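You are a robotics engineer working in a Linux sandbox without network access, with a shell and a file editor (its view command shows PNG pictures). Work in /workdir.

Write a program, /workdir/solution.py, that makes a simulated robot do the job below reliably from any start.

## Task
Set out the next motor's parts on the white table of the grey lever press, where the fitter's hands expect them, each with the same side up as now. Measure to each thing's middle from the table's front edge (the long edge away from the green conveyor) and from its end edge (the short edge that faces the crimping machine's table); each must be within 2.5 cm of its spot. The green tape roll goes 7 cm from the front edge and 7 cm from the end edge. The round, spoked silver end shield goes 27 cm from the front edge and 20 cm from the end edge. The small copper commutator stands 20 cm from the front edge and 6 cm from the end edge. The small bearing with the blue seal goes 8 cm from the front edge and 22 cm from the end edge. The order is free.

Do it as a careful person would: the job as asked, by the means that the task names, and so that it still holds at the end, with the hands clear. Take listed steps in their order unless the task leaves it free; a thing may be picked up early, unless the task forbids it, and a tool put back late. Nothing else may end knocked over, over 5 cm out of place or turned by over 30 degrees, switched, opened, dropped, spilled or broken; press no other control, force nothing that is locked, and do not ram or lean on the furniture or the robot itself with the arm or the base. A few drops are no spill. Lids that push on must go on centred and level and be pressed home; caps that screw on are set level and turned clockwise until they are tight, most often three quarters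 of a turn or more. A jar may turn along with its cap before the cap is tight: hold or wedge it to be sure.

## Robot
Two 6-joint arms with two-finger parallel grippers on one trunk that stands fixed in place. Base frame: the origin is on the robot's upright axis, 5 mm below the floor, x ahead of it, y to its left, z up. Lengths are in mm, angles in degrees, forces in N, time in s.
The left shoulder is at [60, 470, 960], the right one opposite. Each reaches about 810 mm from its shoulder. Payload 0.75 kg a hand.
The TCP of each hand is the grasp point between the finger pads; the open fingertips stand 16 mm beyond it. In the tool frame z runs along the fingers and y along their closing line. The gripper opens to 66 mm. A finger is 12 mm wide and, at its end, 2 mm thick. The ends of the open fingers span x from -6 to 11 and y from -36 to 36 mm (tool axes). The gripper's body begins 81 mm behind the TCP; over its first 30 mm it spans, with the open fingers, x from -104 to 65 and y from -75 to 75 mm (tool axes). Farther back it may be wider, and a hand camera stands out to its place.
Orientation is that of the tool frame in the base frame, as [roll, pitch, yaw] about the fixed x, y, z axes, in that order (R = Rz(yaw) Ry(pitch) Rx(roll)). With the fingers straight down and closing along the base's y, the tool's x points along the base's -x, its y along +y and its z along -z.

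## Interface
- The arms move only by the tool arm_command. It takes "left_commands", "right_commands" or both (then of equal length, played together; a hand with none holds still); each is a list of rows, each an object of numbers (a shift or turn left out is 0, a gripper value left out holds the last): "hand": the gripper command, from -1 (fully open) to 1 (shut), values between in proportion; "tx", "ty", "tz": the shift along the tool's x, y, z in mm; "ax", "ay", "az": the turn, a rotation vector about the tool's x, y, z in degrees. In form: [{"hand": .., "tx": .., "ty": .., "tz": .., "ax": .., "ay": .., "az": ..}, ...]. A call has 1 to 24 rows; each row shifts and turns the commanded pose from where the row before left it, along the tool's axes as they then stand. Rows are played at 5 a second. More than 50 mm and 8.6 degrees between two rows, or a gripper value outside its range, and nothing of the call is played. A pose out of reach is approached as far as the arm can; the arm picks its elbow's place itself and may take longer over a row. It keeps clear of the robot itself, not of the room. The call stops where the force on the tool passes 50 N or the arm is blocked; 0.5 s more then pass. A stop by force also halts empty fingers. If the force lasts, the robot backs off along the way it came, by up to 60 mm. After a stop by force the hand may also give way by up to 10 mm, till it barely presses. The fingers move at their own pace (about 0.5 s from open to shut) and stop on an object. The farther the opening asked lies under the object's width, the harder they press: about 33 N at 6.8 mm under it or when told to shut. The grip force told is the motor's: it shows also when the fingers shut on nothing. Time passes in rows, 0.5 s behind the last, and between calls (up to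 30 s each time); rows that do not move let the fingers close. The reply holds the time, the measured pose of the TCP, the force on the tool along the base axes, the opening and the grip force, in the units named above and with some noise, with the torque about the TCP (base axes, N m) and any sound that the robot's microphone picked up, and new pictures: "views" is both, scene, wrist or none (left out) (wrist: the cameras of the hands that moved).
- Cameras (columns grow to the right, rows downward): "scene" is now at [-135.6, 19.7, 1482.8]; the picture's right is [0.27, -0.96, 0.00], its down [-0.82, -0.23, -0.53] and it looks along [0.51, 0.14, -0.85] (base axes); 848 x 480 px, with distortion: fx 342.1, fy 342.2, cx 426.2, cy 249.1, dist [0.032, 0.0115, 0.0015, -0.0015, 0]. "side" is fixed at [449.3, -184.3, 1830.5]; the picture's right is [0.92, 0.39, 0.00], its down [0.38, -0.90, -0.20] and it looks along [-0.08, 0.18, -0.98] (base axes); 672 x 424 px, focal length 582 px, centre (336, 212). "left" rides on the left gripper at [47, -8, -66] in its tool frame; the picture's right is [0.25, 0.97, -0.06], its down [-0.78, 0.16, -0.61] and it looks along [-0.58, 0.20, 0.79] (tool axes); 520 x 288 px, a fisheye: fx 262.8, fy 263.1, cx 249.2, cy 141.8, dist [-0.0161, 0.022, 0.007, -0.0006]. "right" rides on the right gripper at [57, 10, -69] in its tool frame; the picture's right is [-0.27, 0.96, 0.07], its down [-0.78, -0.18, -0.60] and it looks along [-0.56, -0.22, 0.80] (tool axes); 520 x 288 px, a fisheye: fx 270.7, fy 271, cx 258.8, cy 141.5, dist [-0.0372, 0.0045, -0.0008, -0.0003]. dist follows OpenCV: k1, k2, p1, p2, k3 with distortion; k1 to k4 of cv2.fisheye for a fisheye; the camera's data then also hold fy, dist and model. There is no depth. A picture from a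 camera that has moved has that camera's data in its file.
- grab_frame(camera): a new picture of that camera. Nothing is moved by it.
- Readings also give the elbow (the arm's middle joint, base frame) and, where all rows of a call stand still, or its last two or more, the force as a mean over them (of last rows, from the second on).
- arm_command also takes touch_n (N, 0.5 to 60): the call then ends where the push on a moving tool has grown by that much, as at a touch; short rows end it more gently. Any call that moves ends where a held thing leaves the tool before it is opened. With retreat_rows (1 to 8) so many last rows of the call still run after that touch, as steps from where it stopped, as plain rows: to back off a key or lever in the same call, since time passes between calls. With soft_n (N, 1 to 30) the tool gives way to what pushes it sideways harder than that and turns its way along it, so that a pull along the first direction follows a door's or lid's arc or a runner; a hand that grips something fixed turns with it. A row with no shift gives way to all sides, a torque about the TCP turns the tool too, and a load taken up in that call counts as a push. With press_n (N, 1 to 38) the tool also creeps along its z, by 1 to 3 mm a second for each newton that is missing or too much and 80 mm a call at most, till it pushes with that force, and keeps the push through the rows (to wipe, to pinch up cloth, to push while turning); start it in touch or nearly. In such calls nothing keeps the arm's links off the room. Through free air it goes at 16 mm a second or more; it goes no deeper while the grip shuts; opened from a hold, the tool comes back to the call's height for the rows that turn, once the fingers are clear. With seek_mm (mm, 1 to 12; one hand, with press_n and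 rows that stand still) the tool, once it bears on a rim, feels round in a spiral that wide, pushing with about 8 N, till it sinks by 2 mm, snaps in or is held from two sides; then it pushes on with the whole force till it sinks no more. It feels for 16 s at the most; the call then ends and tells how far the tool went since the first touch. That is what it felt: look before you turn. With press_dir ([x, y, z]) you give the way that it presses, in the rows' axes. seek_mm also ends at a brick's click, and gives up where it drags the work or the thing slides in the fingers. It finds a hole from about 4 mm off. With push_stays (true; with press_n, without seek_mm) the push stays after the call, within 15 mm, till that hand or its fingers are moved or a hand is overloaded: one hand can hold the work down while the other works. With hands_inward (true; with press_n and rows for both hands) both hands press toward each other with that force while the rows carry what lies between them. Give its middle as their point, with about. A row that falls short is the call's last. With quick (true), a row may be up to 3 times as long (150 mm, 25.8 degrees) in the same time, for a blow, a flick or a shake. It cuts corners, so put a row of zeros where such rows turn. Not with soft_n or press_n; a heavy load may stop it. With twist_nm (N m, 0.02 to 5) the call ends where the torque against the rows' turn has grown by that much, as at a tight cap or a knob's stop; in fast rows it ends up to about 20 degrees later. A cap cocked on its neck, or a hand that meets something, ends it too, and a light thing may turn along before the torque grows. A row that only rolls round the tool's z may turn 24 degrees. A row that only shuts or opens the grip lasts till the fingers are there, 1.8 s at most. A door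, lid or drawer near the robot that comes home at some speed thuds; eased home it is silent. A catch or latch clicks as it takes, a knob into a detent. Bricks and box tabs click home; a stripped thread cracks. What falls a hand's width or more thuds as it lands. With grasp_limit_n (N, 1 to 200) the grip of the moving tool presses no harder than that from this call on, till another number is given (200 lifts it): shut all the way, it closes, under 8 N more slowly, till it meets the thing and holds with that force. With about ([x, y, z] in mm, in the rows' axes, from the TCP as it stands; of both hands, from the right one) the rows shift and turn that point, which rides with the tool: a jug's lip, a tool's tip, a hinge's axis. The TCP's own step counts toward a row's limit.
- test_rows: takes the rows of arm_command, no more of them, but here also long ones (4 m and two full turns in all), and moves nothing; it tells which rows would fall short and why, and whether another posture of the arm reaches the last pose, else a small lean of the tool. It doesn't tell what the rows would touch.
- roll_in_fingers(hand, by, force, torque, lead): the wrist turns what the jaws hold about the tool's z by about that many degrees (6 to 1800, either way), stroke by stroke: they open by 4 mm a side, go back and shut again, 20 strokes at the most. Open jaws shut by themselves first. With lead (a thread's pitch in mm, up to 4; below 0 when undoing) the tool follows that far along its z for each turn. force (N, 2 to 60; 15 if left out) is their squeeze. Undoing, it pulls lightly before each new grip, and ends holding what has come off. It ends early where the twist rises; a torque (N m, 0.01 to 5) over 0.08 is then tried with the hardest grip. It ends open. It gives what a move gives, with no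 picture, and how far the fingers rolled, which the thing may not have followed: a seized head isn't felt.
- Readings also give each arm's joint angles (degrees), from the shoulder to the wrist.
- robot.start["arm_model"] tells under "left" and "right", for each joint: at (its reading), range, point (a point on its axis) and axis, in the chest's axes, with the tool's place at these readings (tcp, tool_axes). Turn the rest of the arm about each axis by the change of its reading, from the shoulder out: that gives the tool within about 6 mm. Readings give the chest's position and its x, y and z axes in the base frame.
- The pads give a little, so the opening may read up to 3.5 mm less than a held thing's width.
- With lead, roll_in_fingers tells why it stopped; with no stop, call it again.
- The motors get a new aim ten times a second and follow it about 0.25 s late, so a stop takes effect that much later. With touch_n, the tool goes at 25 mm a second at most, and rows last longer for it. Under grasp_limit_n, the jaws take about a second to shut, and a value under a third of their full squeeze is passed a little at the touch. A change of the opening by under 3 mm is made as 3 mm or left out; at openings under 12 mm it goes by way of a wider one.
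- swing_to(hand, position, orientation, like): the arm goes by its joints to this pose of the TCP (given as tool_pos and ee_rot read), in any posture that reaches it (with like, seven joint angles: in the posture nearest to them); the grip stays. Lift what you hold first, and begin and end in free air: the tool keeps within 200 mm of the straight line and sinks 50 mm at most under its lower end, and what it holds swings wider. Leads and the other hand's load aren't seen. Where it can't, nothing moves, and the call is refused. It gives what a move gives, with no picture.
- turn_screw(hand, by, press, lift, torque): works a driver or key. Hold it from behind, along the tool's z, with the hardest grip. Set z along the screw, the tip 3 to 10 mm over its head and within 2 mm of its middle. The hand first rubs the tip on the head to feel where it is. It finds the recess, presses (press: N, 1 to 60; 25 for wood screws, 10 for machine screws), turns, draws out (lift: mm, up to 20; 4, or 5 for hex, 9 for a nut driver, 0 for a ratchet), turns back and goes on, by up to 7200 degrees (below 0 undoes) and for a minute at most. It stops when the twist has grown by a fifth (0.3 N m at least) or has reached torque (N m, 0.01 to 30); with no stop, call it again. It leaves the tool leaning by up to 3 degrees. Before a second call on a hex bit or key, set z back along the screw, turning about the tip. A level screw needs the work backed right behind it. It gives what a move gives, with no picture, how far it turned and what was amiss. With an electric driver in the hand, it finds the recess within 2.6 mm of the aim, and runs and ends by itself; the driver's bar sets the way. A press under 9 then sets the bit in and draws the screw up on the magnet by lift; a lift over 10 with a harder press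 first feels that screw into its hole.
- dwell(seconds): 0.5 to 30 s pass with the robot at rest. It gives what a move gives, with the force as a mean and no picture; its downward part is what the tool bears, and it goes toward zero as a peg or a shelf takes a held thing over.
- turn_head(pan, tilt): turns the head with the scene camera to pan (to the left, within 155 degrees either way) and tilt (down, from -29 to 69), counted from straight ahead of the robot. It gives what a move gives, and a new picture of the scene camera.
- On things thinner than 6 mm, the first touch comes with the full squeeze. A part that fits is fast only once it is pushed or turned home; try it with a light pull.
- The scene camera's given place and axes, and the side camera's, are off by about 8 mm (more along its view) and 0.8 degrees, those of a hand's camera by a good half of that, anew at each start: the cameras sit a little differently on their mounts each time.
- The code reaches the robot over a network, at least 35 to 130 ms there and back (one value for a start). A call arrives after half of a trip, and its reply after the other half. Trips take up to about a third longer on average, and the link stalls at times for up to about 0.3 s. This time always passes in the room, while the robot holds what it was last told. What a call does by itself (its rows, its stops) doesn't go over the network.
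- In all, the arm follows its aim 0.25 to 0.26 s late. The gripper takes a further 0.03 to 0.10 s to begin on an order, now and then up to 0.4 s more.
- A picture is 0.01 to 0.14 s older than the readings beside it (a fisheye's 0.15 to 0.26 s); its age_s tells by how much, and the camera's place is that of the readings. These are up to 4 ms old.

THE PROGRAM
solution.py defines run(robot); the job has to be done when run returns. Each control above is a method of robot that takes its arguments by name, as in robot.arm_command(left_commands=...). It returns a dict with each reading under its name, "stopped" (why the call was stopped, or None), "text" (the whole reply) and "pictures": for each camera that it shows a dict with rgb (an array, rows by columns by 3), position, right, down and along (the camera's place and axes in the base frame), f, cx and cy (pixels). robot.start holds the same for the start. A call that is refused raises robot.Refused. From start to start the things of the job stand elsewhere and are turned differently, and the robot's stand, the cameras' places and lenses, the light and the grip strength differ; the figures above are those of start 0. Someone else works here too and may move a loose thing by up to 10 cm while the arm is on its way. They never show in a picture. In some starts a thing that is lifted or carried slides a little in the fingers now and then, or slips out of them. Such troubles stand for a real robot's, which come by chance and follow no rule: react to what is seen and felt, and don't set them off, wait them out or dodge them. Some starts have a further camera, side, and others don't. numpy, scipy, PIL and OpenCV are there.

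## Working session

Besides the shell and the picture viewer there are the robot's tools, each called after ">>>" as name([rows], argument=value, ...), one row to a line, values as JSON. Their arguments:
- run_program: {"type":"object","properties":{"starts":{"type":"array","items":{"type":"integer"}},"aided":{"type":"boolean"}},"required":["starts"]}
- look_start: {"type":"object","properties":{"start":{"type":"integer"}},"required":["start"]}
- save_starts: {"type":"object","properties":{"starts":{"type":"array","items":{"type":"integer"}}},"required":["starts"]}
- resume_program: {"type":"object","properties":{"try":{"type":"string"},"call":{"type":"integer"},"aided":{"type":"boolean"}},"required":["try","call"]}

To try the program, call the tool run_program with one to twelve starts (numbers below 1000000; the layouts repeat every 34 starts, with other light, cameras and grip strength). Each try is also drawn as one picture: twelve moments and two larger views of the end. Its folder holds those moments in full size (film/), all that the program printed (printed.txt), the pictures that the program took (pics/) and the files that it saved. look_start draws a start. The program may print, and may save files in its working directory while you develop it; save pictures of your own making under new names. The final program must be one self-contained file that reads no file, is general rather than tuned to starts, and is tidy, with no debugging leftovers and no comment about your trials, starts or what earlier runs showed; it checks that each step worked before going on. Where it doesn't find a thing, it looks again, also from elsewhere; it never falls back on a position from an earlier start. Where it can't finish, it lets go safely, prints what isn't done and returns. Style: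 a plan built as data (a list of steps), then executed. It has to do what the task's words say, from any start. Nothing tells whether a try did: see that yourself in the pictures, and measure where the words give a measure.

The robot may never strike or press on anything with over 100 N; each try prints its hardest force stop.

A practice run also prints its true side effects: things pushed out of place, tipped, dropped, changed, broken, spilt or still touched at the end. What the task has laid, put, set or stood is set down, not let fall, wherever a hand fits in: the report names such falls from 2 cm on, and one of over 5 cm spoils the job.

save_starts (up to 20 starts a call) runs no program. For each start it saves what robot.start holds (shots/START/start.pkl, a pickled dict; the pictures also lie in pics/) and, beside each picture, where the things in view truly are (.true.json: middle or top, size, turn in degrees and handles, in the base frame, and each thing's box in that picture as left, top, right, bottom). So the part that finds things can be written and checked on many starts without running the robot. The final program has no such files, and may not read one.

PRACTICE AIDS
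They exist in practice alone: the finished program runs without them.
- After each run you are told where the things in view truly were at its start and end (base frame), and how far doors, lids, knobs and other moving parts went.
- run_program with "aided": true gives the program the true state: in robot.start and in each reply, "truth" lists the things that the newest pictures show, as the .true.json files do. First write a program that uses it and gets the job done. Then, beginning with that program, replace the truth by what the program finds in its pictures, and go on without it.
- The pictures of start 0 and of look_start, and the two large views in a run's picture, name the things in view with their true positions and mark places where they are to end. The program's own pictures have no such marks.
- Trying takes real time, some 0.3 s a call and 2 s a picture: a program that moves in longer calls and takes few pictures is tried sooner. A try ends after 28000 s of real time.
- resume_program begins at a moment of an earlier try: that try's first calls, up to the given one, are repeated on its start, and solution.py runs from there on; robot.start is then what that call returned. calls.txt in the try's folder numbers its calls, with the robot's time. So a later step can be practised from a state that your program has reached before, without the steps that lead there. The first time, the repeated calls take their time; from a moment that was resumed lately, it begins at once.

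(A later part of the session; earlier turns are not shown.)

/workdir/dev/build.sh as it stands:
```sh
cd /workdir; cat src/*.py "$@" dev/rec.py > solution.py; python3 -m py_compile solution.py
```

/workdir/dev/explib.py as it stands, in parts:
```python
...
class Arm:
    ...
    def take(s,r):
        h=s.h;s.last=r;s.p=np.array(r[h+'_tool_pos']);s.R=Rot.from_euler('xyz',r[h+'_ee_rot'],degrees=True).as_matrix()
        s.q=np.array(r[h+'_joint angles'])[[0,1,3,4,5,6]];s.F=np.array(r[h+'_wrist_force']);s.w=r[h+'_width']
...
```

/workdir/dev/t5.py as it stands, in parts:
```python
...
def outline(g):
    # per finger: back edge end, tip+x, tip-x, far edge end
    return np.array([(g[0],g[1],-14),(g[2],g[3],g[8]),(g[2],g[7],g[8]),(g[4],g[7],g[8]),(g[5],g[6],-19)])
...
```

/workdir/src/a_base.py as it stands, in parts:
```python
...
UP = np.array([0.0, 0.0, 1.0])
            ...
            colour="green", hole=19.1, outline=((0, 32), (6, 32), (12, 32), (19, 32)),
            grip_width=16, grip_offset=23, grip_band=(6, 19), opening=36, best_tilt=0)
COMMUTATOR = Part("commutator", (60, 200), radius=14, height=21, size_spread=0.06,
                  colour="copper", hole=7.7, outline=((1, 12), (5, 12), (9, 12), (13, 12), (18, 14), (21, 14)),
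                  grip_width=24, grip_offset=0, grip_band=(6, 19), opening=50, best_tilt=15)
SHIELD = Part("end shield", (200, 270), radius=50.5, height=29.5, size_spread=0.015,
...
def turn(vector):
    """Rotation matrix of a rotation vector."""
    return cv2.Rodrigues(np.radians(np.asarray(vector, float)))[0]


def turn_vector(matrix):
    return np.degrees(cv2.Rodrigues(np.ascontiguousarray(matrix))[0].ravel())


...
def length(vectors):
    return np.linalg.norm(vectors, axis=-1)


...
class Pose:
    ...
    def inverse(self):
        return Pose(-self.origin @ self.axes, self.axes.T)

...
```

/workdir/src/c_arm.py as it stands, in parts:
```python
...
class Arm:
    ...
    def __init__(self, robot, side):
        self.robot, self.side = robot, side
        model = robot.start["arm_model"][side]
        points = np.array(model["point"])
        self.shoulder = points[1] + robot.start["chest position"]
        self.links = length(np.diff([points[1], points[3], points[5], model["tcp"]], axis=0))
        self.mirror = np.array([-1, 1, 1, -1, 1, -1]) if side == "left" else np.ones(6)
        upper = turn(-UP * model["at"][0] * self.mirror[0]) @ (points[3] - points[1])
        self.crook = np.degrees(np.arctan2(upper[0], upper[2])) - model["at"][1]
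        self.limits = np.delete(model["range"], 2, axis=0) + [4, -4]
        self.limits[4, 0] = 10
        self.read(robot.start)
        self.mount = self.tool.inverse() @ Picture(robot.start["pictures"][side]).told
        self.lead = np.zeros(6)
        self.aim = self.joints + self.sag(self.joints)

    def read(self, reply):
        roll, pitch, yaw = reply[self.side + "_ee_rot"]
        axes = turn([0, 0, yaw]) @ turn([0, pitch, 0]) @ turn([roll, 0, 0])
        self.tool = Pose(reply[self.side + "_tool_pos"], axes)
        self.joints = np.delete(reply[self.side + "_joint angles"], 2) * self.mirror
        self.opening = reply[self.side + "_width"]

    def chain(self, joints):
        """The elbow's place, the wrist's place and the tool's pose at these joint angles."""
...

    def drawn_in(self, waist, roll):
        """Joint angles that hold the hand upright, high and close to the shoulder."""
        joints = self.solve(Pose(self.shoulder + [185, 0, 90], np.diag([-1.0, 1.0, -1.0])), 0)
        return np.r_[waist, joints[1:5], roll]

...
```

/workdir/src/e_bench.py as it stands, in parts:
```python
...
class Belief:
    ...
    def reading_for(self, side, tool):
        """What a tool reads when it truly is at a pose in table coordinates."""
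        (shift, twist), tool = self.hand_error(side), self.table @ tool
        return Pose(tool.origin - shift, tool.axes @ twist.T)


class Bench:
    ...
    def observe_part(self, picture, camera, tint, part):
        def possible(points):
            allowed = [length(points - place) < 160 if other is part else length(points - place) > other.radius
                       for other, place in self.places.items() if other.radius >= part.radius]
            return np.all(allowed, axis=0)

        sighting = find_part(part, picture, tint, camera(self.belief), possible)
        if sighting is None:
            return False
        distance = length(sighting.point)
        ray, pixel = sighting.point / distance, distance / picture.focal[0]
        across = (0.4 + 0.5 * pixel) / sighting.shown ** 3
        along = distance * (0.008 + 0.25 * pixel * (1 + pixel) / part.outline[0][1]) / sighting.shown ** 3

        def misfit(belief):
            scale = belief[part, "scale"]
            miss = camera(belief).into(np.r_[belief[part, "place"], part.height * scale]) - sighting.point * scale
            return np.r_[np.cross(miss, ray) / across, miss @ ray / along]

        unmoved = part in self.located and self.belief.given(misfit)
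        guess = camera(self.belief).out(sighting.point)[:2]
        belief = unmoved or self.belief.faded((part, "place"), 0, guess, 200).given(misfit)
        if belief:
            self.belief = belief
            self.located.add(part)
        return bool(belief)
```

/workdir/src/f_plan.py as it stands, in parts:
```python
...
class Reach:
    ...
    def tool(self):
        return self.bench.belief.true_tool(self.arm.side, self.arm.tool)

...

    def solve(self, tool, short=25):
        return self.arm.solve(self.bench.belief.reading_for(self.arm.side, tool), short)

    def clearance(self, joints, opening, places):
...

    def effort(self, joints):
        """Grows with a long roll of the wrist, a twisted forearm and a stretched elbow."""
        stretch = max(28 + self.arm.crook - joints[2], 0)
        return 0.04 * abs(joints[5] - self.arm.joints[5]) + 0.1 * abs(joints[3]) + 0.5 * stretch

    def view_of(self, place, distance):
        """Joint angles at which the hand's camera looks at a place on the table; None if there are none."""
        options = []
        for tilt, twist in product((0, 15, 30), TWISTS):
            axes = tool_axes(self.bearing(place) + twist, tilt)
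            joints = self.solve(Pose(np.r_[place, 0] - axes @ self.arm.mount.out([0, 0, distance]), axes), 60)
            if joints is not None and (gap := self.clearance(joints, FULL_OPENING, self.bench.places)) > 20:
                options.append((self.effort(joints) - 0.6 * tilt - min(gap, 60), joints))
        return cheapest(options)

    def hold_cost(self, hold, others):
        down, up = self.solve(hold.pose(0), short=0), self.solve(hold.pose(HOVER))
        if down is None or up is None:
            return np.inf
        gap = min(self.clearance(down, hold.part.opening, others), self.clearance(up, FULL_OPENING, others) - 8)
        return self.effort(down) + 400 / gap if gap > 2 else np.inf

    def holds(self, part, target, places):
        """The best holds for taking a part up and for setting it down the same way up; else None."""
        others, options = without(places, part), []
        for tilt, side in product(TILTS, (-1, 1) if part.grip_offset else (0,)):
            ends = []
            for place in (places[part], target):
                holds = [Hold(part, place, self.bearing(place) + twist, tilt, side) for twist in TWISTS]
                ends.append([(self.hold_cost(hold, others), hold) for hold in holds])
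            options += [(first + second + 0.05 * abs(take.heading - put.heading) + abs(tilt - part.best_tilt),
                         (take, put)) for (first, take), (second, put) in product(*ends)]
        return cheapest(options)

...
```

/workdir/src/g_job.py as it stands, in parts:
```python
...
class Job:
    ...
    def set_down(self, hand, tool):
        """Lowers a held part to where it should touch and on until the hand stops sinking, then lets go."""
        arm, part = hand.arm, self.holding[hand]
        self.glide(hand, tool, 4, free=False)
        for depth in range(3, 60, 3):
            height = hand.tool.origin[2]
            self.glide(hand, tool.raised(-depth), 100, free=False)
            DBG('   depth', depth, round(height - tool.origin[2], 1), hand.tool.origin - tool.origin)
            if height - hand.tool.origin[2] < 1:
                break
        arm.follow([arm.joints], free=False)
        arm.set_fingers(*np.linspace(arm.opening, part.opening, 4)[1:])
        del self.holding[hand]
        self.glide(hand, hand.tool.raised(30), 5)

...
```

View /workdir/dev/m1.png

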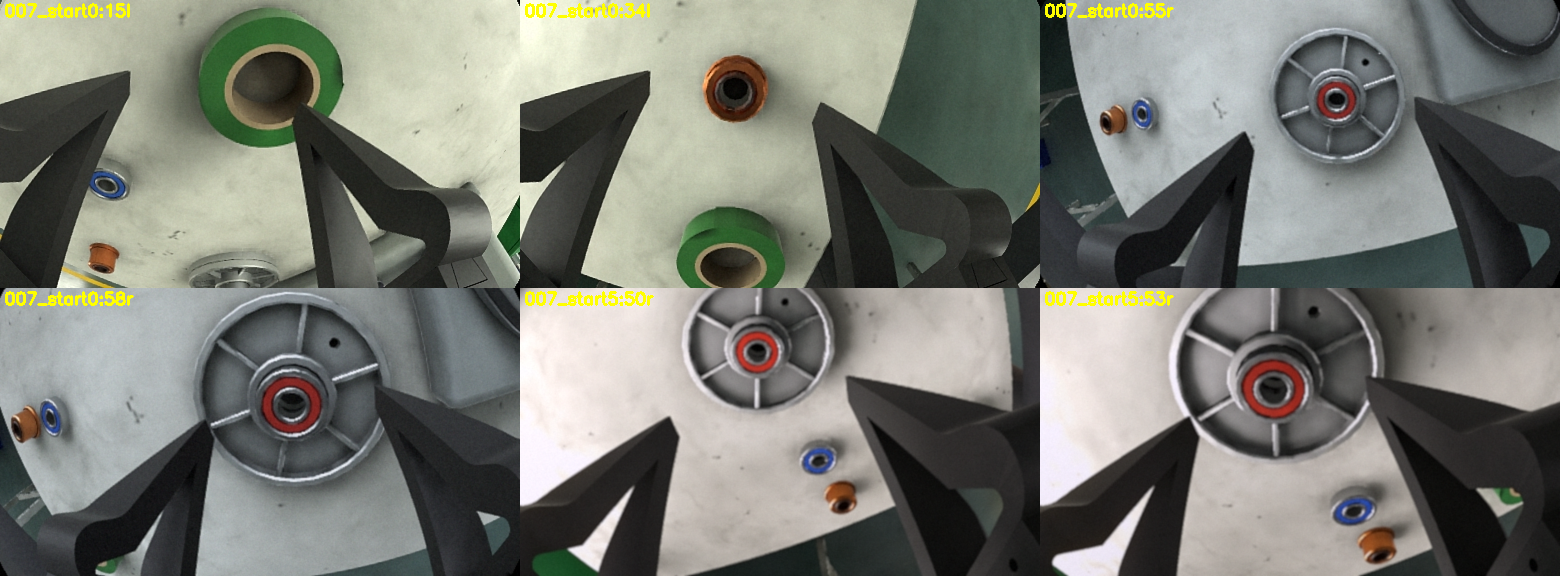

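```bash
cd /workdir; python3 - <<'EOF'
s=open('src/c_arm.py').read()
a=s.index('    def solve(');b=s.index('    def drawn_in')
s=s[:a]+'''    def solve(self, tool):
        """The joint angles, elbow up, that come nearest to a pose of the tool."""
        x, y, z = tool.origin - self.links[2] * tool.axes[:, 2] - self.shoulder
        upper, lower = self.links[:2]
        span = np.clip(length([x, y, z]), 80, upper + lower - 4)
        lift = np.arctan2(np.hypot(x, y), z) - np.arccos((span ** 2 + upper ** 2 - lower ** 2) / (2 * span * upper))
        bend = np.arccos((span ** 2 - upper ** 2 - lower ** 2) / (2 * upper * lower))
        first = np.degrees([np.arctan2(y, x), lift, bend]) + [0, -self.crook, self.crook]
        rest = (turn(UP * first[0]) @ turn([0, first[1] + first[2], 0])).T @ tool.axes
        last = np.degrees([np.arctan2(rest[1, 2], rest[0, 2]), np.arccos(min(rest[2, 2], 1)),
                           np.arctan2(rest[2, 1], -rest[2, 0])])
        return np.clip(np.r_[first, last], *self.limits)

'''+s[b:]
s=s.replace('''        self.limits = np.delete(model["range"], 2, axis=0) + [4, -4]
        self.limits[4, 0] = 10
''','''        self.limits = (np.delete(model["range"], 2, axis=0) + [1, -1]).T
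        self.limits[0, 4] = 7  # a straight wrist is singular
''')
s=s.replace("np.diag([-1.0, 1.0, -1.0])), 0)","np.diag([-1.0, 1.0, -1.0])))")
open('src/c_arm.py','w').write(s)
s=open('src/f_plan.py').read()
s=s.replace('''        return self.arm.solve(self.bench.belief.reading_for(self.arm.side, tool), short)
''','''        """Joint angles for a pose of the tool; None if they fall more than `short` short of it."""
        reading = self.bench.belief.reading_for(self.arm.side, tool)
        joints = self.arm.solve(reading)
        miss = reading.inverse() @ self.arm.chain(joints)[2]
        return joints if length(miss.origin) + 2 * length(turn_vector(miss.axes)) < short else None
''')
s=s.replace("short=0), self","short=0.5), self")
a=s.index('    def effort');b=s.index('    def view_of')
s=s[:a]+'''    def effort(self, joints):
        """Grows with a long roll of the wrist, a twisted forearm, a stretched elbow and joints near their ends."""
        stretch = max(36 + self.arm.crook - joints[2], 0)
        cramp = max(5 - abs(joints - self.arm.limits).min(), 0)
        return 0.04 * abs(joints[5] - self.arm.joints[5]) + 0.1 * abs(joints[3]) + 0.05 * stretch ** 2 + cramp ** 2

'''+s[b:]
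s=s.replace('''for (first, take), (second, put) in product(*ends)]''','''for (first, take), (second, put) in product(*ends)
                        if abs(take.heading - put.heading) < 130]''')
open('src/f_plan.py','w').write(s)
s=open('src/e_bench.py').read()
s=s.replace('''        across = (0.4 + 0.5 * pixel) / sighting.shown ** 3
        along = distance * (0.008 + 0.25 * pixel * (1 + pixel) / part.outline[0][1]) / sighting.shown ** 3
''','''        flank = part.outline[-1][0] * (1 - (camera(self.belief).axes @ ray)[2] ** 2)
        across = (0.4 + 0.5 * pixel + 0.15 * flank) / sighting.shown ** 3
        along = distance * (0.008 + (0.25 * pixel * (1 + pixel) + 0.05 * flank) / part.outline[0][1]) / sighting.shown ** 3
''')
open('src/e_bench.py','w').write(s)
s=open('src/a_base.py').read()
s=s.replace("grip_width=16, grip_offset=23","grip_width=14, grip_offset=24").replace("grip_width=24, grip_offset=0, grip_band=(6, 19), opening=50","grip_width=27, grip_offset=0, grip_band=(6, 19), opening=50")
open('src/a_base.py','w').write(s)
s=open('src/g_job.py').read()
s=s.replace("if height - hand.tool.origin[2] < 1:","if hand.tool.origin[2] > max(height - 1, tool.origin[2] - depth + 2):")
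open('src/g_job.py','w').write(s)
EOF
sh dev/build.sh; python3 dev/t9.py
```

```text
0 1.4 True l:t(70,70) t0 w90/120 h16 n1 | l:c(60,200) t20 w8/8 h26 n1 | r:e(190,110) t20 w8/40 h16 n1 | l:e(200,270) t25 w8/8 h16 n1 | r:b(220,80) t30 w25/25 h16 n1
1 1.4 True l:t(70,70) t25 w15/25 h26 n1 | l:c(60,200) t15 w15/25 h16 n1 | l:e(200,270) t38 w8/8 h16 n1 | l:b(150,150) t15 w15/15 h16 n1 | r:b(220,80) t15 w15/25 h16 n1
2 1.6 True l:t(70,70) t0 w180/210 h16 n1 | l:c(60,200) t15 w15/25 h16 n1 | l:e(200,270) t30 w8/8 h16 n1 | l:b(170,130) t20 w25/15 h16 n1 | r:b(220,80) t15 w40/40 h16 n1
3 1.4 True l:t(70,70) t25 w335/352 h26 n1 | r:c(60,200) t15 w40/25 h16 n1 | r:e(200,270) t25 w8/8 h16 n1 | r:b(220,80) t8 w150/150 h16 n1
4 1.4 True l:t(70,70) t8 w320/320 h16 n1 | r:c(60,200) t25 w8/15 h16 n1 | r:e(200,270) t38 w8/8 h16 n1 | r:b(220,80) t8 w15/15 h16 n1
5 1.5 True r:t(70,70) t0 w210/180 h16 n1 | r:c(60,200) t15 w210/240 h16 n1 | r:e(200,270) t0 w240/240 h16 n1 | r:b(220,80) t8 w240/210 h16 n1
6 1.5 True l:t(70,70) t0 w210/240 h16 n1 | l:c(60,200) t15 w345/300 h16 n1 | r:e(190,70) t25 w8/40 h16 n1 | l:e(200,270) t25 w352/345 h26 n1 | l:b(220,80) t25 w40/8 h16 n1
7 1.4 True l:t(70,70) t0 w270/270 h26 n1 | l:c(60,200) t15 w345/300 h16 n1 | r:e(190,90) t20 w8/15 h16 n1 | l:e(200,270) t25 w352/345 h16 n1 | r:b(220,80) t30 w335/352 h16 n1
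8 1.5 True l:t(70,70) t0 w210/240 h16 n1 | l:c(60,200) t15 w150/180 h16 n1 | l:e(200,270) t0 w180/180 h16 n1 | l:b(220,80) t8 w120/180 h16 n1
9 1.2 True l:t(70,70) t0 w210/240 h16 n1 | l:c(60,200) t25 w25/8 h26 n1 | l:e(200,270) t34 w8/8 h16 n1 | l:b(220,80) t20 w8/15 h16 n1
10 1.4 True l:t(70,70) t0 w240/240 h16 n1 | l:c(60,200) t25 w352/352 h16 n1 | r:e(190,130) t20 w8/8 h16 n1 | l:e(200,270) t34 w352/352 h26 n1 | r:b(220,80) t42 w8/40 h16 n1
11 1.3 True l:t(70,70) t20 w335/345 h16 n1 | l:c(60,200) t30 w352/352 h16 n1 | r:e(190,70) t20 w8/40 h16 n1 | l:e(200,270) t30 w352/352 h26 n1 | r:b(220,80) t25 w8/15 h16 n1
12 1.4 True l:t(70,70) t0 w40/90 h16 n1 | l:c(60,200) t15 w180/180 h16 n1 | l:e(200,270) t0 w180/150 h16 n1 | l:b(220,80) t8 w120/150 h16 n1
13 1.2 True l:t(70,70) t20 w15/40 h37 n1 | l:c(60,200) t20 w60/40 h16 n1 | r:e(200,270) t30 w8/8 h16 n1 | r:b(220,80) t8 w15/15 h16 n1
14 1.3 True r:t(70,70) t0 w210/180 h26 n1 | r:c(60,200) t15 w240/270 h16 n1 | r:e(200,270) t0 w270/270 h16 n1 | r:b(220,80) t8 w270/270 h16 n1
15 1.4 True l:t(70,70) t0 w270/270 h26 n5 | l:c(60,200) t20 w352/300 h16 n1 | r:e(190,110) t20 w25/25 h16 n1 | l:e(200,270) t25 w352/352 h16 n1 | r:b(220,80) t20 w8/15 h16 n1
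16 1.3 True l:t(70,70) t0 w270/270 h16 n5 | r:c(60,200) t15 w60/40 h16 n1 | r:e(200,270) t30 w8/8 h16 n1 | r:b(220,80) t8 w25/15 h16 n1
17 1.5 True l:t(70,70) t0 w180/180 h16 n1 | l:c(60,200) t15 w90/150 h16 n1 | l:e(200,270) t0 w180/150 h16 n1 | l:b(220,80) t8 w120/150 h16 n1
18 1.3 True l:t(70,70) t15 w335/300 h16 n1 | l:c(60,200) t15 w345/320 h16 n1 | l:e(200,270) t34 w352/335 h16 n1 | l:b(220,80) t8 w320/335 h16 n1
19 1.3 True l:t(70,70) t0 w270/270 h16 n5 | r:c(60,200) t20 w25/8 h16 n1 | r:e(200,270) t34 w8/8 h16 n1 | r:b(220,80) t8 w15/15 h16 n1
```

>>> run_program(starts=[0,1])

```text
start 0: the program ran to its end; ended at 231 s after 126 calls; force stops 0; side effects: none; picture: runs/008_start0/film.png
truly, at the start (base frame, mm): insulating tape middle [576.0, 142.0, 795.0], turned 104.0 degrees; lever press table top [541.0, 22.0, 785.0], turned -42.0 degrees; shield with bearing middle [595.0, -89.0, 795.0], turned -37.0 degrees; copper commutator middle [458.0, -55.0, 796.0], turned -132.0 degrees; blue-sealed bearing middle [489.0, 60.0, 790.0], turned 135.0 degrees; press-fit bearing middle [595.0, -89.0, 810.0], slid to 0.0 (shut 0.0, open 9.0); lever press ram middle [754.0, -145.0, 1050.0], slid to -0.0 (shut 0.0, open 60.0)
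truly, at the end (base frame, mm): insulating tape middle [371.0, -5.0, 795.0], turned 78.0 degrees; lever press table top [541.0, 22.0, 785.0], turned -42.0 degrees; shield with bearing middle [609.0, 59.0, 795.0], turned -13.0 degrees; copper commutator middle [453.0, 98.0, 796.0], turned -129.0 degrees; blue-sealed bearing middle [493.0, -89.0, 790.0], turned 125.0 degrees
truly, parts that move: press-fit bearing slides from 0 (shut) to 9 (open) mm: 0 at the start, 0 to 0 on the way, 0 at the end; lever press ram slides from 0 (shut) to 60 (open) mm: -0 at the start, -0 to -0 on the way, -0 at the end; lever press lever turns from 0 (shut) to 100 (open) degrees: -0 at the start, -0 to -0 on the way, -0 at the end
Planning anew: the commutator is not where it was

start 1: the program ran to its end; ended at 192 s after 116 calls; force stops 0; side effects: none; picture: runs/008_start1/film.png
truly, at the start (base frame, mm): insulating tape middle [633.0, 119.0, 784.0], turned 68.0 degrees; lever press table top [554.0, 14.0, 775.0], turned -48.0 degrees; shield with bearing middle [570.0, -39.0, 785.0], turned -138.0 degrees; copper commutator middle [498.0, 7.0, 786.0], turned -55.0 degrees; blue-sealed bearing middle [536.0, 87.0, 780.0], turned 30.0 degrees; press-fit bearing middle [570.0, -39.0, 799.0], slid to 0.0 (shut 0.0, open 9.0)
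truly, at the end (base frame, mm): insulating tape middle [383.0, 9.0, 784.0], turned 35.0 degrees; lever press table top [554.0, 14.0, 775.0], turned -48.0 degrees; shield with bearing middle [618.0, 44.0, 785.0], turned -135.0 degrees; copper commutator middle [475.0, 101.0, 786.0], turned -50.0 degrees; blue-sealed bearing middle [495.0, -95.0, 780.0], turned 7.0 degrees
truly, parts that move: press-fit bearing slides from 0 (shut) to 9 (open) mm: 0 at the start, 0 to 0 on the way, 0 at the end; lever press ram slides from 0 (shut) to 60 (open) mm: -0 at the start, -0 to -0 on the way, -0 at the end
```

```bash
cd /workdir; ls runs/008_start0; grep -v ' see ' runs/008_start0/dbg.txt; echo; grep -v ' see ' runs/008_start1/dbg.txt; cat runs/008_start0/printed.txt | head; head -5 runs/008_start0/calls.txt
```

```text
calls.txt
dbg.txt
film
film.png
log.pkl
pics
printed.txt
solution.py
[6] PLAN [('l', 't', [70.0, 70.0]), ('l', 'c', [60.0, 200.0]), ('r', 'e', [190.0, 110.0]), ('l', 'e', [200.0, 270.0]), ('l', 'b', [220.0, 80.0])] 1.4
[18] take left tape roll [123.9 310.2] tilt 0 tw 120 120 miss [-0.9 -1.7  3.1]
[19]   width 13.0
[21]   width 13.0
[23]    depth 3 -1.6 [ 0.3 -0.8 -3.3]
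[24]    depth 6 -3.3 [ 1.  -0.9 -4.3]
[25]    depth 9 -4.3 [ 1.1 -0.9 -4.5]
[31]   put off by [ 1.  -6.5]
[36] Planning anew: the commutator is not where it was
[39] PLAN [('l', 'c', [60.0, 200.0]), ('r', 'e', [190.0, 110.0]), ('l', 'e', [200.0, 270.0]), ('r', 'b', [220.0, 80.0])] 0.9
[47] take left commutator [200.5 134.1] tilt 30 tw 8 8 miss [0.7 1.4 1.6]
[48]   width 28.8
[50]   width 28.8
[52]    depth 3 0.4 [-0.4 -1.4 -2. ]
[53]    depth 6 -2.0 [ 1.3 -1.7 -2. ]
[59]   put off by [ 2.7 -5.5]
[72] take right end shield [293.6 151.9] tilt 20 tw 8 8 miss [2.2 3.3 3.1]
[73]   width 41.0
[75]   width 41.0
[77]    depth 3 0.7 [0.1 2.3 0.2]
[83]   put off by [2.5 1.1]
[92] take left end shield [192.7 111.5] tilt 30 tw 8 8 miss [0.6 1.5 0.7]
[93]   width 41.0
[95]   width 41.0
[97]    depth 3 -0.1 [ 3.2  0.3 -0.2]
[103]   put off by [ 3.8 -0.6]
[112] take right blue-sealed bearing [114.4 190.3] tilt 38 tw 40 40 miss [-0.9 -1.6  2.4]
[113]   width 29.9
[115]   width 29.9
[117]    depth 3 -2.1 [-1.8 -0.3 -2.7]
[118]    depth 6 -2.7 [-1.6  0.1 -2.8]
[124]   put off by [-2.3  2.3]
[126] PLAN [] 0.0
[126] tape roll [ 0.8 -7.4]
[126] commutator [ 3.3 -6.1]
[126] end shield [4.2 0.4]
[126] blue-sealed bearing [-2.1  2.6]
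[126] cpu 14

[6] PLAN [('l', 't', [70.0, 70.0]), ('l', 'c', [60.0, 200.0]), ('l', 'e', [200.0, 270.0]), ('l', 'b', [150.0, 150.0]), ('r', 'b', [220.0, 80.0])] 1.4
[20] take left tape roll [154.3 330. ] tilt 25 tw 15 15 miss [-1.2 -0.5  1.1]
[21]   width 14.6
[24]   width 14.4
[26]    depth 3 0.3 [ 1.7 -0.3  0.4]
[32]   put off by [-2.  -1.8]
[40] take left commutator [146.1 152.5] tilt 15 tw 15 15 miss [ 0.3 -0.5  0.5]
[41]   width 24.8
[43]   width 24.8
[45]    depth 3 -0.3 [-0.7 -0.5 -2.6]
[46]    depth 6 -2.6 [ 0.5 -0.1 -2.7]
[52]   put off by [ 1.4 -1.4]
[60] take left end shield [229.2 176.1] tilt 38 tw 8 8 miss [-0.5  0.3  2.3]
[61]   width 41.2
[63]   width 41.2
[65]    depth 3 -0.5 [ 0.8 -1.  -0.9]
[71]   put off by [-0.2 -2.3]
[79] take left blue-sealed bearing [112.8 234.7] tilt 15 tw 15 15 miss [0.9 0.1 2.4]
[80]   width 30.4
[82]   width 30.4
[84]    depth 3 0.5 [ 2.4 -0.   0.5]
[90]   put off by [ 0.8 -1. ]
[103] take right blue-sealed bearing [150.9 148.5] tilt 20 tw 15 8 miss [0.1 0.2 1.5]
[104]   width 30.4
[106]   width 30.4
[108]    depth 3 -0.9 [ 0.   0.6 -0.9]
[114]   put off by [-0.   0.2]
[116] PLAN [] 0.0
[116] tape roll [-3.  -2.5]
[116] commutator [ 1.  -2.2]
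[116] end shield [-0.4 -2.4]
[116] blue-sealed bearing [0.2 0.5]
[116] cpu 11
Planning anew: the commutator is not where it was
1 2.0 s arm_command
2 4.4 s arm_command
3 5.5 s turn_head
4 8.1 s arm_command
5 10.5 s arm_command
```

>>> run_program(starts=[2,3,4,6,7,8,9,10,11,12,13,14])

```text
start 2: the program ran to its end; ended at 181 s after 106 calls; force stops 0; side effects: none; picture: runs/009_start2/film.png
truly, at the start (base frame, mm): insulating tape middle [531.0, 235.0, 797.0], turned -6.0 degrees; lever press table top [539.0, 32.0, 787.0], turned -40.0 degrees; shield with bearing middle [568.0, -12.0, 797.0], turned -130.0 degrees; copper commutator middle [451.0, -37.0, 798.0], turned 140.0 degrees; blue-sealed bearing middle [504.0, 96.0, 792.0], turned 15.0 degrees; press-fit bearing middle [568.0, -12.0, 812.0], slid to 0.0 (shut 0.0, open 9.0)
truly, at the end (base frame, mm): insulating tape middle [371.0, 6.0, 797.0], turned -35.0 degrees; lever press table top [539.0, 32.0, 787.0], turned -40.0 degrees; shield with bearing middle [607.0, 73.0, 797.0], turned -122.0 degrees; copper commutator middle [454.0, 111.0, 798.0], turned 159.0 degrees; blue-sealed bearing middle [494.0, -87.0, 792.0], turned 12.0 degrees
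truly, parts that move: press-fit bearing slides from 0 (shut) to 9 (open) mm: 0 at the start, 0 to 0 on the way, 0 at the end; lever press ram slides from 0 (shut) to 60 (open) mm: -0 at the start, -0 to -0 on the way, -0 at the end
Planning anew: the blue-sealed bearing is not in sight

start 3: the program ran to its end; ended at 192 s after 110 calls; force stops 0; side effects: none; picture: runs/009_start3/film.png
truly, at the start (base frame, mm): insulating tape middle [564.0, 26.0, 789.0], turned -135.0 degrees; lever press table top [506.0, -60.0, 779.0], turned -51.0 degrees; shield with bearing middle [503.0, -243.0, 789.0], turned -106.0 degrees; copper commutator middle [348.0, -159.0, 790.0], turned -124.0 degrees; blue-sealed bearing middle [408.0, -39.0, 784.0], turned -111.0 degrees; press-fit bearing middle [503.0, -243.0, 804.0], slid to 0.0 (shut 0.0, open 9.0); lever press ram middle [690.0, -258.0, 1044.0], slid to -0.0 (shut 0.0, open 60.0)
truly, at the end (base frame, mm): insulating tape middle [334.0, -59.0, 789.0], turned -164.0 degrees; lever press table top [506.0, -60.0, 779.0], turned -51.0 degrees; shield with bearing middle [575.0, -32.0, 789.0], turned -84.0 degrees; copper commutator middle [436.0, 36.0, 790.0], turned -125.0 degrees; blue-sealed bearing middle [442.0, -163.0, 784.0], turned -125.0 degrees
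truly, parts that move: press-fit bearing slides from 0 (shut) to 9 (open) mm: 0 at the start, 0 to 0 on the way, 0 at the end; lever press ram slides from 0 (shut) to 60 (open) mm: -0 at the start, -0 to -0 on the way, -0 at the end
Planning anew: the right arm stopped: stopped in row 5 (right hand): the held thing left the tool; the commanded pose is now the measured one

start 4: the program ran to its end; ended at 155 s after 90 calls; force stops 0; side effects: none; picture: runs/009_start4/film.png
truly, at the start (base frame, mm): insulating tape middle [462.0, 0.0, 800.0], turned -122.0 degrees; lever press table top [515.0, -16.0, 790.0], turned -50.0 degrees; shield with bearing middle [554.0, -154.0, 799.0], turned -140.0 degrees; copper commutator middle [446.0, -169.0, 800.0], turned -102.0 degrees; blue-sealed bearing middle [505.0, -61.0, 794.0], turned -90.0 degrees; press-fit bearing middle [554.0, -154.0, 814.0], slid to 0.0 (shut 0.0, open 9.0); lever press ram middle [705.0, -209.0, 1055.0], slid to -0.0 (shut 0.0, open 60.0)
truly, at the end (base frame, mm): insulating tape middle [348.0, -15.0, 800.0], turned -122.0 degrees; lever press table top [515.0, -16.0, 790.0], turned -50.0 degrees; shield with bearing middle [584.0, 17.0, 799.0], turned -129.0 degrees; copper commutator middle [439.0, 79.0, 800.0], turned -80.0 degrees; blue-sealed bearing middle [455.0, -123.0, 794.0], turned -88.0 degrees
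truly, parts that move: press-fit bearing slides from 0 (shut) to 9 (open) mm: 0 at the start, 0 to 0 on the way, 0 at the end; lever press ram slides from 0 (shut) to 60 (open) mm: -0 at the start, -0 to -0 on the way, -0 at the end; lever press lever turns from 0 (shut) to 100 (open) degrees: -0 at the start, -0 to -0 on the way, -0 at the end

start 6: the program ran to its end; ended at 234 s after 127 calls; force stops 0; side effects: none; picture: runs/009_start6/film.png
truly, at the start (base frame, mm): insulating tape middle [500.0, 210.0, 783.0], turned -87.0 degrees; lever press table top [550.0, 69.0, 775.0], turned -46.0 degrees; shield with bearing middle [589.0, -57.0, 784.0], turned -136.0 degrees; copper commutator middle [445.0, -10.0, 785.0], turned 15.0 degrees; blue-sealed bearing middle [550.0, 33.0, 779.0], turned 68.0 degrees; press-fit bearing middle [589.0, -57.0, 799.0], slid to 0.0 (shut 0.0, open 9.0); lever press ram middle [753.0, -110.0, 1040.0], slid to -0.0 (shut 0.0, open 60.0)
truly, at the end (base frame, mm): insulating tape middle [379.0, 57.0, 783.0], turned -97.0 degrees; lever press table top [550.0, 69.0, 775.0], turned -46.0 degrees; shield with bearing middle [616.0, 106.0, 784.0], turned -109.0 degrees; copper commutator middle [472.0, 155.0, 785.0], turned 27.0 degrees; blue-sealed bearing middle [495.0, -44.0, 779.0], turned 46.0 degrees
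truly, parts that move: press-fit bearing slides from 0 (shut) to 9 (open) mm: 0 at the start, 0 to 0 on the way, 0 at the end; lever press ram slides from 0 (shut) to 60 (open) mm: -0 at the start, -0 to -0 on the way, -0 at the end
Planning anew: the tape roll is not in sight

start 7: the program ran to its end; ended at 216 s after 118 calls; force stops 0; side effects: none; picture: runs/009_start7/film.png
truly, at the start (base frame, mm): insulating tape middle [578.0, 139.0, 783.0], turned 130.0 degrees; lever press table top [564.0, 75.0, 774.0], turned -40.0 degrees; shield with bearing middle [593.0, -79.0, 784.0], turned -146.0 degrees; copper commutator middle [443.0, -26.0, 784.0], turned -34.0 degrees; blue-sealed bearing middle [462.0, 81.0, 779.0], turned -138.0 degrees; press-fit bearing middle [593.0, -79.0, 798.0], slid to 0.0 (shut 0.0, open 9.0)
truly, at the end (base frame, mm): insulating tape middle [397.0, 44.0, 783.0], turned 110.0 degrees; lever press table top [564.0, 75.0, 774.0], turned -40.0 degrees; shield with bearing middle [625.0, 112.0, 784.0], turned -115.0 degrees; copper commutator middle [471.0, 148.0, 784.0], turned -38.0 degrees; blue-sealed bearing middle [523.0, -44.0, 779.0], turned -142.0 degrees
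truly, parts that move: press-fit bearing slides from 0 (shut) to 9 (open) mm: 0 at the start, 0 to 0 on the way, 0 at the end; lever press ram slides from 0 (shut) to 60 (open) mm: -0 at the start, -0 to -0 on the way, -0 at the end

start 8: the program ran to its end; ended at 147 s after 89 calls; force stops 0; side effects: none; picture: runs/009_start8/film.png
truly, at the start (base frame, mm): insulating tape middle [349.0, 424.0, 788.0], turned 109.0 degrees; lever press table top [429.0, 351.0, 778.0], turned -5.0 degrees; shield with bearing middle [543.0, 271.0, 787.0], turned 161.0 degrees; copper commutator middle [398.0, 282.0, 788.0], turned -100.0 degrees; blue-sealed bearing middle [382.0, 331.0, 782.0], turned -79.0 degrees; press-fit bearing middle [543.0, 271.0, 802.0], slid to 0.0 (shut 0.0, open 9.0); lever press ram middle [700.0, 349.0, 1043.0], slid to -0.0 (shut 0.0, open 60.0)
truly, at the end (base frame, mm): insulating tape middle [308.0, 221.0, 788.0], turned 104.0 degrees; lever press table top [429.0, 351.0, 778.0], turned -5.0 degrees; shield with bearing middle [458.0, 424.0, 787.0], turned 176.0 degrees; copper commutator middle [310.0, 365.0, 788.0], turned -66.0 degrees; blue-sealed bearing middle [458.0, 230.0, 782.0], turned -86.0 degrees; press-fit bearing middle [458.0, 424.0, 802.0], slid to 0.0 (shut 0.0, open 9.0)
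truly, parts that move: press-fit bearing slides from 0 (shut) to 9 (open) mm: 0 at the start, 0 to 0 on the way, 0 at the end; lever press ram slides from 0 (shut) to 60 (open) mm: -0 at the start, -0 to -0 on the way, -0 at the end; lever press lever turns from 0 (shut) to 100 (open) degrees: -0 at the start, -0 to -0 on the way, -0 at the end

start 9: the program ran to its end; ended at 176 s after 100 calls; force stops 0; side effects: none; picture: runs/009_start9/film.png
truly, at the start (base frame, mm): insulating tape middle [481.0, 202.0, 795.0], turned 123.0 degrees; lever press table top [531.0, 104.0, 786.0], turned -38.0 degrees; shield with bearing middle [589.0, 2.0, 796.0], turned 51.0 degrees; copper commutator middle [499.0, -29.0, 797.0], turned -130.0 degrees; blue-sealed bearing middle [464.0, 110.0, 791.0], turned -165.0 degrees; press-fit bearing middle [589.0, 2.0, 810.0], slid to 0.0 (shut 0.0, open 9.0); lever press ram middle [756.0, -48.0, 1051.0], slid to -0.0 (shut 0.0, open 60.0)
truly, at the end (base frame, mm): insulating tape middle [364.0, 72.0, 795.0], turned 111.0 degrees; lever press table top [531.0, 104.0, 786.0], turned -38.0 degrees; shield with bearing middle [594.0, 146.0, 796.0], turned 61.0 degrees; copper commutator middle [443.0, 177.0, 797.0], turned -136.0 degrees; blue-sealed bearing middle [490.0, -20.0, 791.0], turned 113.0 degrees
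truly, parts that move: press-fit bearing slides from 0 (shut) to 9 (open) mm: 0 at the start, 0 to 0 on the way, 0 at the end; lever press ram slides from 0 (shut) to 60 (open) mm: -0 at the start, -0 to -0 on the way, -0 at the end; lever press lever turns from 0 (shut) to 100 (open) degrees: -0 at the start, -0 to -0 on the way, -0 at the end
Planning anew: the tape roll is not where it was

start 10: the program ran to its end; ended at 247 s after 142 calls; force stops 0; side effects: none; picture: runs/009_start10/film.png
truly, at the start (base frame, mm): insulating tape middle [472.0, 112.0, 788.0], turned -130.0 degrees; lever press table top [542.0, -5.0, 778.0], turned -46.0 degrees; shield with bearing middle [566.0, -52.0, 788.0], turned -136.0 degrees; copper commutator middle [440.0, -82.0, 789.0], turned -54.0 degrees; blue-sealed bearing middle [518.0, 55.0, 783.0], turned -136.0 degrees; press-fit bearing middle [566.0, -52.0, 802.0], slid to 0.0 (shut 0.0, open 9.0); lever press ram middle [745.0, -184.0, 1043.0], slid to -0.0 (shut 0.0, open 60.0)
truly, at the end (base frame, mm): insulating tape middle [376.0, -18.0, 788.0], turned -142.0 degrees; lever press table top [542.0, -5.0, 778.0], turned -46.0 degrees; shield with bearing middle [612.0, 29.0, 788.0], turned -121.0 degrees; copper commutator middle [462.0, 80.0, 789.0], turned -41.0 degrees; blue-sealed bearing middle [490.0, -116.0, 783.0], turned -146.0 degrees
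truly, parts that move: press-fit bearing slides from 0 (shut) to 9 (open) mm: 0 at the start, 0 to 0 on the way, 0 at the end; lever press ram slides from 0 (shut) to 60 (open) mm: -0 at the start, -0 to -0 on the way, -0 at the end
Planning anew: the tape roll is not in sight

start 11: the program ran to its end; ended at 259 s after 147 calls; force stops 0; side effects: none; picture: runs/009_start11/film.png
truly, at the start (base frame, mm): insulating tape middle [619.0, 111.0, 787.0], turned 99.0 degrees; lever press table top [568.0, 42.0, 778.0], turned -43.0 degrees; shield with bearing middle [605.0, -111.0, 788.0], turned -77.0 degrees; copper commutator middle [493.0, -73.0, 789.0], turned -169.0 degrees; blue-sealed bearing middle [511.0, 29.0, 783.0], turned 83.0 degrees; press-fit bearing middle [605.0, -111.0, 802.0], slid to 0.0 (shut 0.0, open 9.0); lever press ram middle [780.0, -126.0, 1043.0], slid to -0.0 (shut 0.0, open 60.0)
truly, at the end (base frame, mm): insulating tape middle [399.0, 23.0, 787.0], turned 71.0 degrees; lever press table top [568.0, 42.0, 778.0], turned -43.0 degrees; shield with bearing middle [634.0, 81.0, 788.0], turned -42.0 degrees; copper commutator middle [489.0, 116.0, 789.0], turned -164.0 degrees; blue-sealed bearing middle [522.0, -72.0, 783.0], turned 67.0 degrees
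truly, parts that move: press-fit bearing slides from 0 (shut) to 9 (open) mm: 0 at the start, 0 to 0 on the way, 0 at the end; lever press ram slides from 0 (shut) to 60 (open) mm: -0 at the start, -0 to -0 on the way, -0 at the end
Planning anew: the end shield is not in sight

start 12: the program ran to its end; ended at 181 s after 111 calls; force stops 0; side effects: none; picture: runs/009_start12/film.png
truly, at the start (base frame, mm): insulating tape middle [227.0, 348.0, 787.0], turned 66.0 degrees; lever press table top [371.0, 382.0, 778.0], turned -2.0 degrees; shield with bearing middle [441.0, 271.0, 788.0], turned -31.0 degrees; copper commutator middle [331.0, 281.0, 789.0], turned 128.0 degrees; blue-sealed bearing middle [309.0, 333.0, 783.0], turned -92.0 degrees; press-fit bearing middle [441.0, 271.0, 802.0], slid to 0.0 (shut 0.0, open 9.0); lever press ram middle [641.0, 393.0, 1043.0], slid to -0.0 (shut 0.0, open 60.0)
truly, at the end (base frame, mm): insulating tape middle [262.0, 254.0, 787.0], turned 59.0 degrees; lever press table top [371.0, 382.0, 778.0], turned -2.0 degrees; shield with bearing middle [401.0, 454.0, 788.0], turned -36.0 degrees; copper commutator middle [259.0, 384.0, 789.0], turned 142.0 degrees; blue-sealed bearing middle [411.0, 261.0, 783.0], turned -93.0 degrees; press-fit bearing middle [401.0, 454.0, 802.0], slid to 0.0 (shut 0.0, open 9.0); lever press ram middle [641.0, 393.0, 1043.0], slid to -0.0 (shut 0.0, open 60.0)
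truly, parts that move: press-fit bearing slides from 0 (shut) to 9 (open) mm: 0 at the start, 0 to 0 on the way, 0 at the end; lever press ram slides from 0 (shut) to 60 (open) mm: -0 at the start, -0 to -0 on the way, -0 at the end
Planning anew: the left arm stopped: stopped in row 5 (left hand): the held thing left the tool; the commanded pose is now the measured one

start 13: the program ran to its end; ended at 167 s after 96 calls; force stops 0; side effects: none; picture: runs/009_start13/film.png
truly, at the start (base frame, mm): insulating tape middle [575.0, 69.0, 785.0], turned 41.0 degrees; lever press table top [521.0, -62.0, 776.0], turned -50.0 degrees; shield with bearing middle [545.0, -192.0, 786.0], turned -149.0 degrees; copper commutator middle [415.0, -44.0, 786.0], turned 115.0 degrees; blue-sealed bearing middle [483.0, -78.0, 781.0], turned 100.0 degrees; press-fit bearing middle [545.0, -192.0, 800.0], slid to 0.0 (shut 0.0, open 9.0); lever press ram middle [710.0, -256.0, 1041.0], slid to -0.0 (shut 0.0, open 60.0)
truly, at the end (base frame, mm): insulating tape middle [350.0, -59.0, 785.0], turned 24.0 degrees; lever press table top [521.0, -62.0, 776.0], turned -50.0 degrees; shield with bearing middle [595.0, -29.0, 786.0], turned -139.0 degrees; copper commutator middle [450.0, 31.0, 786.0], turned 108.0 degrees; blue-sealed bearing middle [460.0, -167.0, 781.0], turned 95.0 degrees
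truly, parts that move: press-fit bearing slides from 0 (shut) to 9 (open) mm: 0 at the start, 0 to 0 on the way, 0 at the end; lever press ram slides from 0 (shut) to 60 (open) mm: -0 at the start, -0 to -0 on the way, -0 at the end

start 14: the program ran to its end; ended at 156 s after 90 calls; force stops 0; side effects: none; picture: runs/009_start14/film.png
truly, at the start (base frame, mm): insulating tape middle [573.0, -245.0, 779.0], turned -13.0 degrees; lever press table top [426.0, -348.0, 770.0], turned -86.0 degrees; shield with bearing middle [430.0, -426.0, 780.0], turned 163.0 degrees; copper commutator middle [293.0, -314.0, 780.0], turned -177.0 degrees; blue-sealed bearing middle [445.0, -272.0, 775.0], turned 100.0 degrees; lever press ram middle [466.0, -615.0, 1035.0], slid to -0.0 (shut 0.0, open 60.0); press-fit bearing middle [430.0, -426.0, 795.0], slid to 0.0 (shut 0.0, open 9.0); lever press lever middle [558.0, -673.0, 1238.0], turned to -0.0 degrees (shut 0.0, open 100.0)
truly, at the end (base frame, mm): insulating tape middle [288.0, -240.0, 779.0], turned -22.0 degrees; lever press table top [426.0, -348.0, 770.0], turned -86.0 degrees; shield with bearing middle [502.0, -362.0, 780.0], turned 170.0 degrees; copper commutator middle [421.0, -225.0, 780.0], turned -147.0 degrees; blue-sealed bearing middle [319.0, -397.0, 775.0], turned 90.0 degrees; lever press ram middle [466.0, -615.0, 1035.0], slid to -0.0 (shut 0.0, open 60.0); press-fit bearing middle [502.0, -362.0, 795.0], slid to 0.0 (shut 0.0, open 9.0); lever press lever middle [558.0, -673.0, 1238.0], turned to -0.0 degrees (shut 0.0, open 100.0)
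truly, parts that move: lever press ram slides from 0 (shut) to 60 (open) mm: -0 at the start, -0 to -0 on the way, -0 at the end; press-fit bearing slides from 0 (shut) to 9 (open) mm: 0 at the start, 0 to 0 on the way, 0 at the end; lever press lever turns from 0 (shut) to 100 (open) degrees: -0 at the start, -0 to -0 on the way, -0 at the end
```

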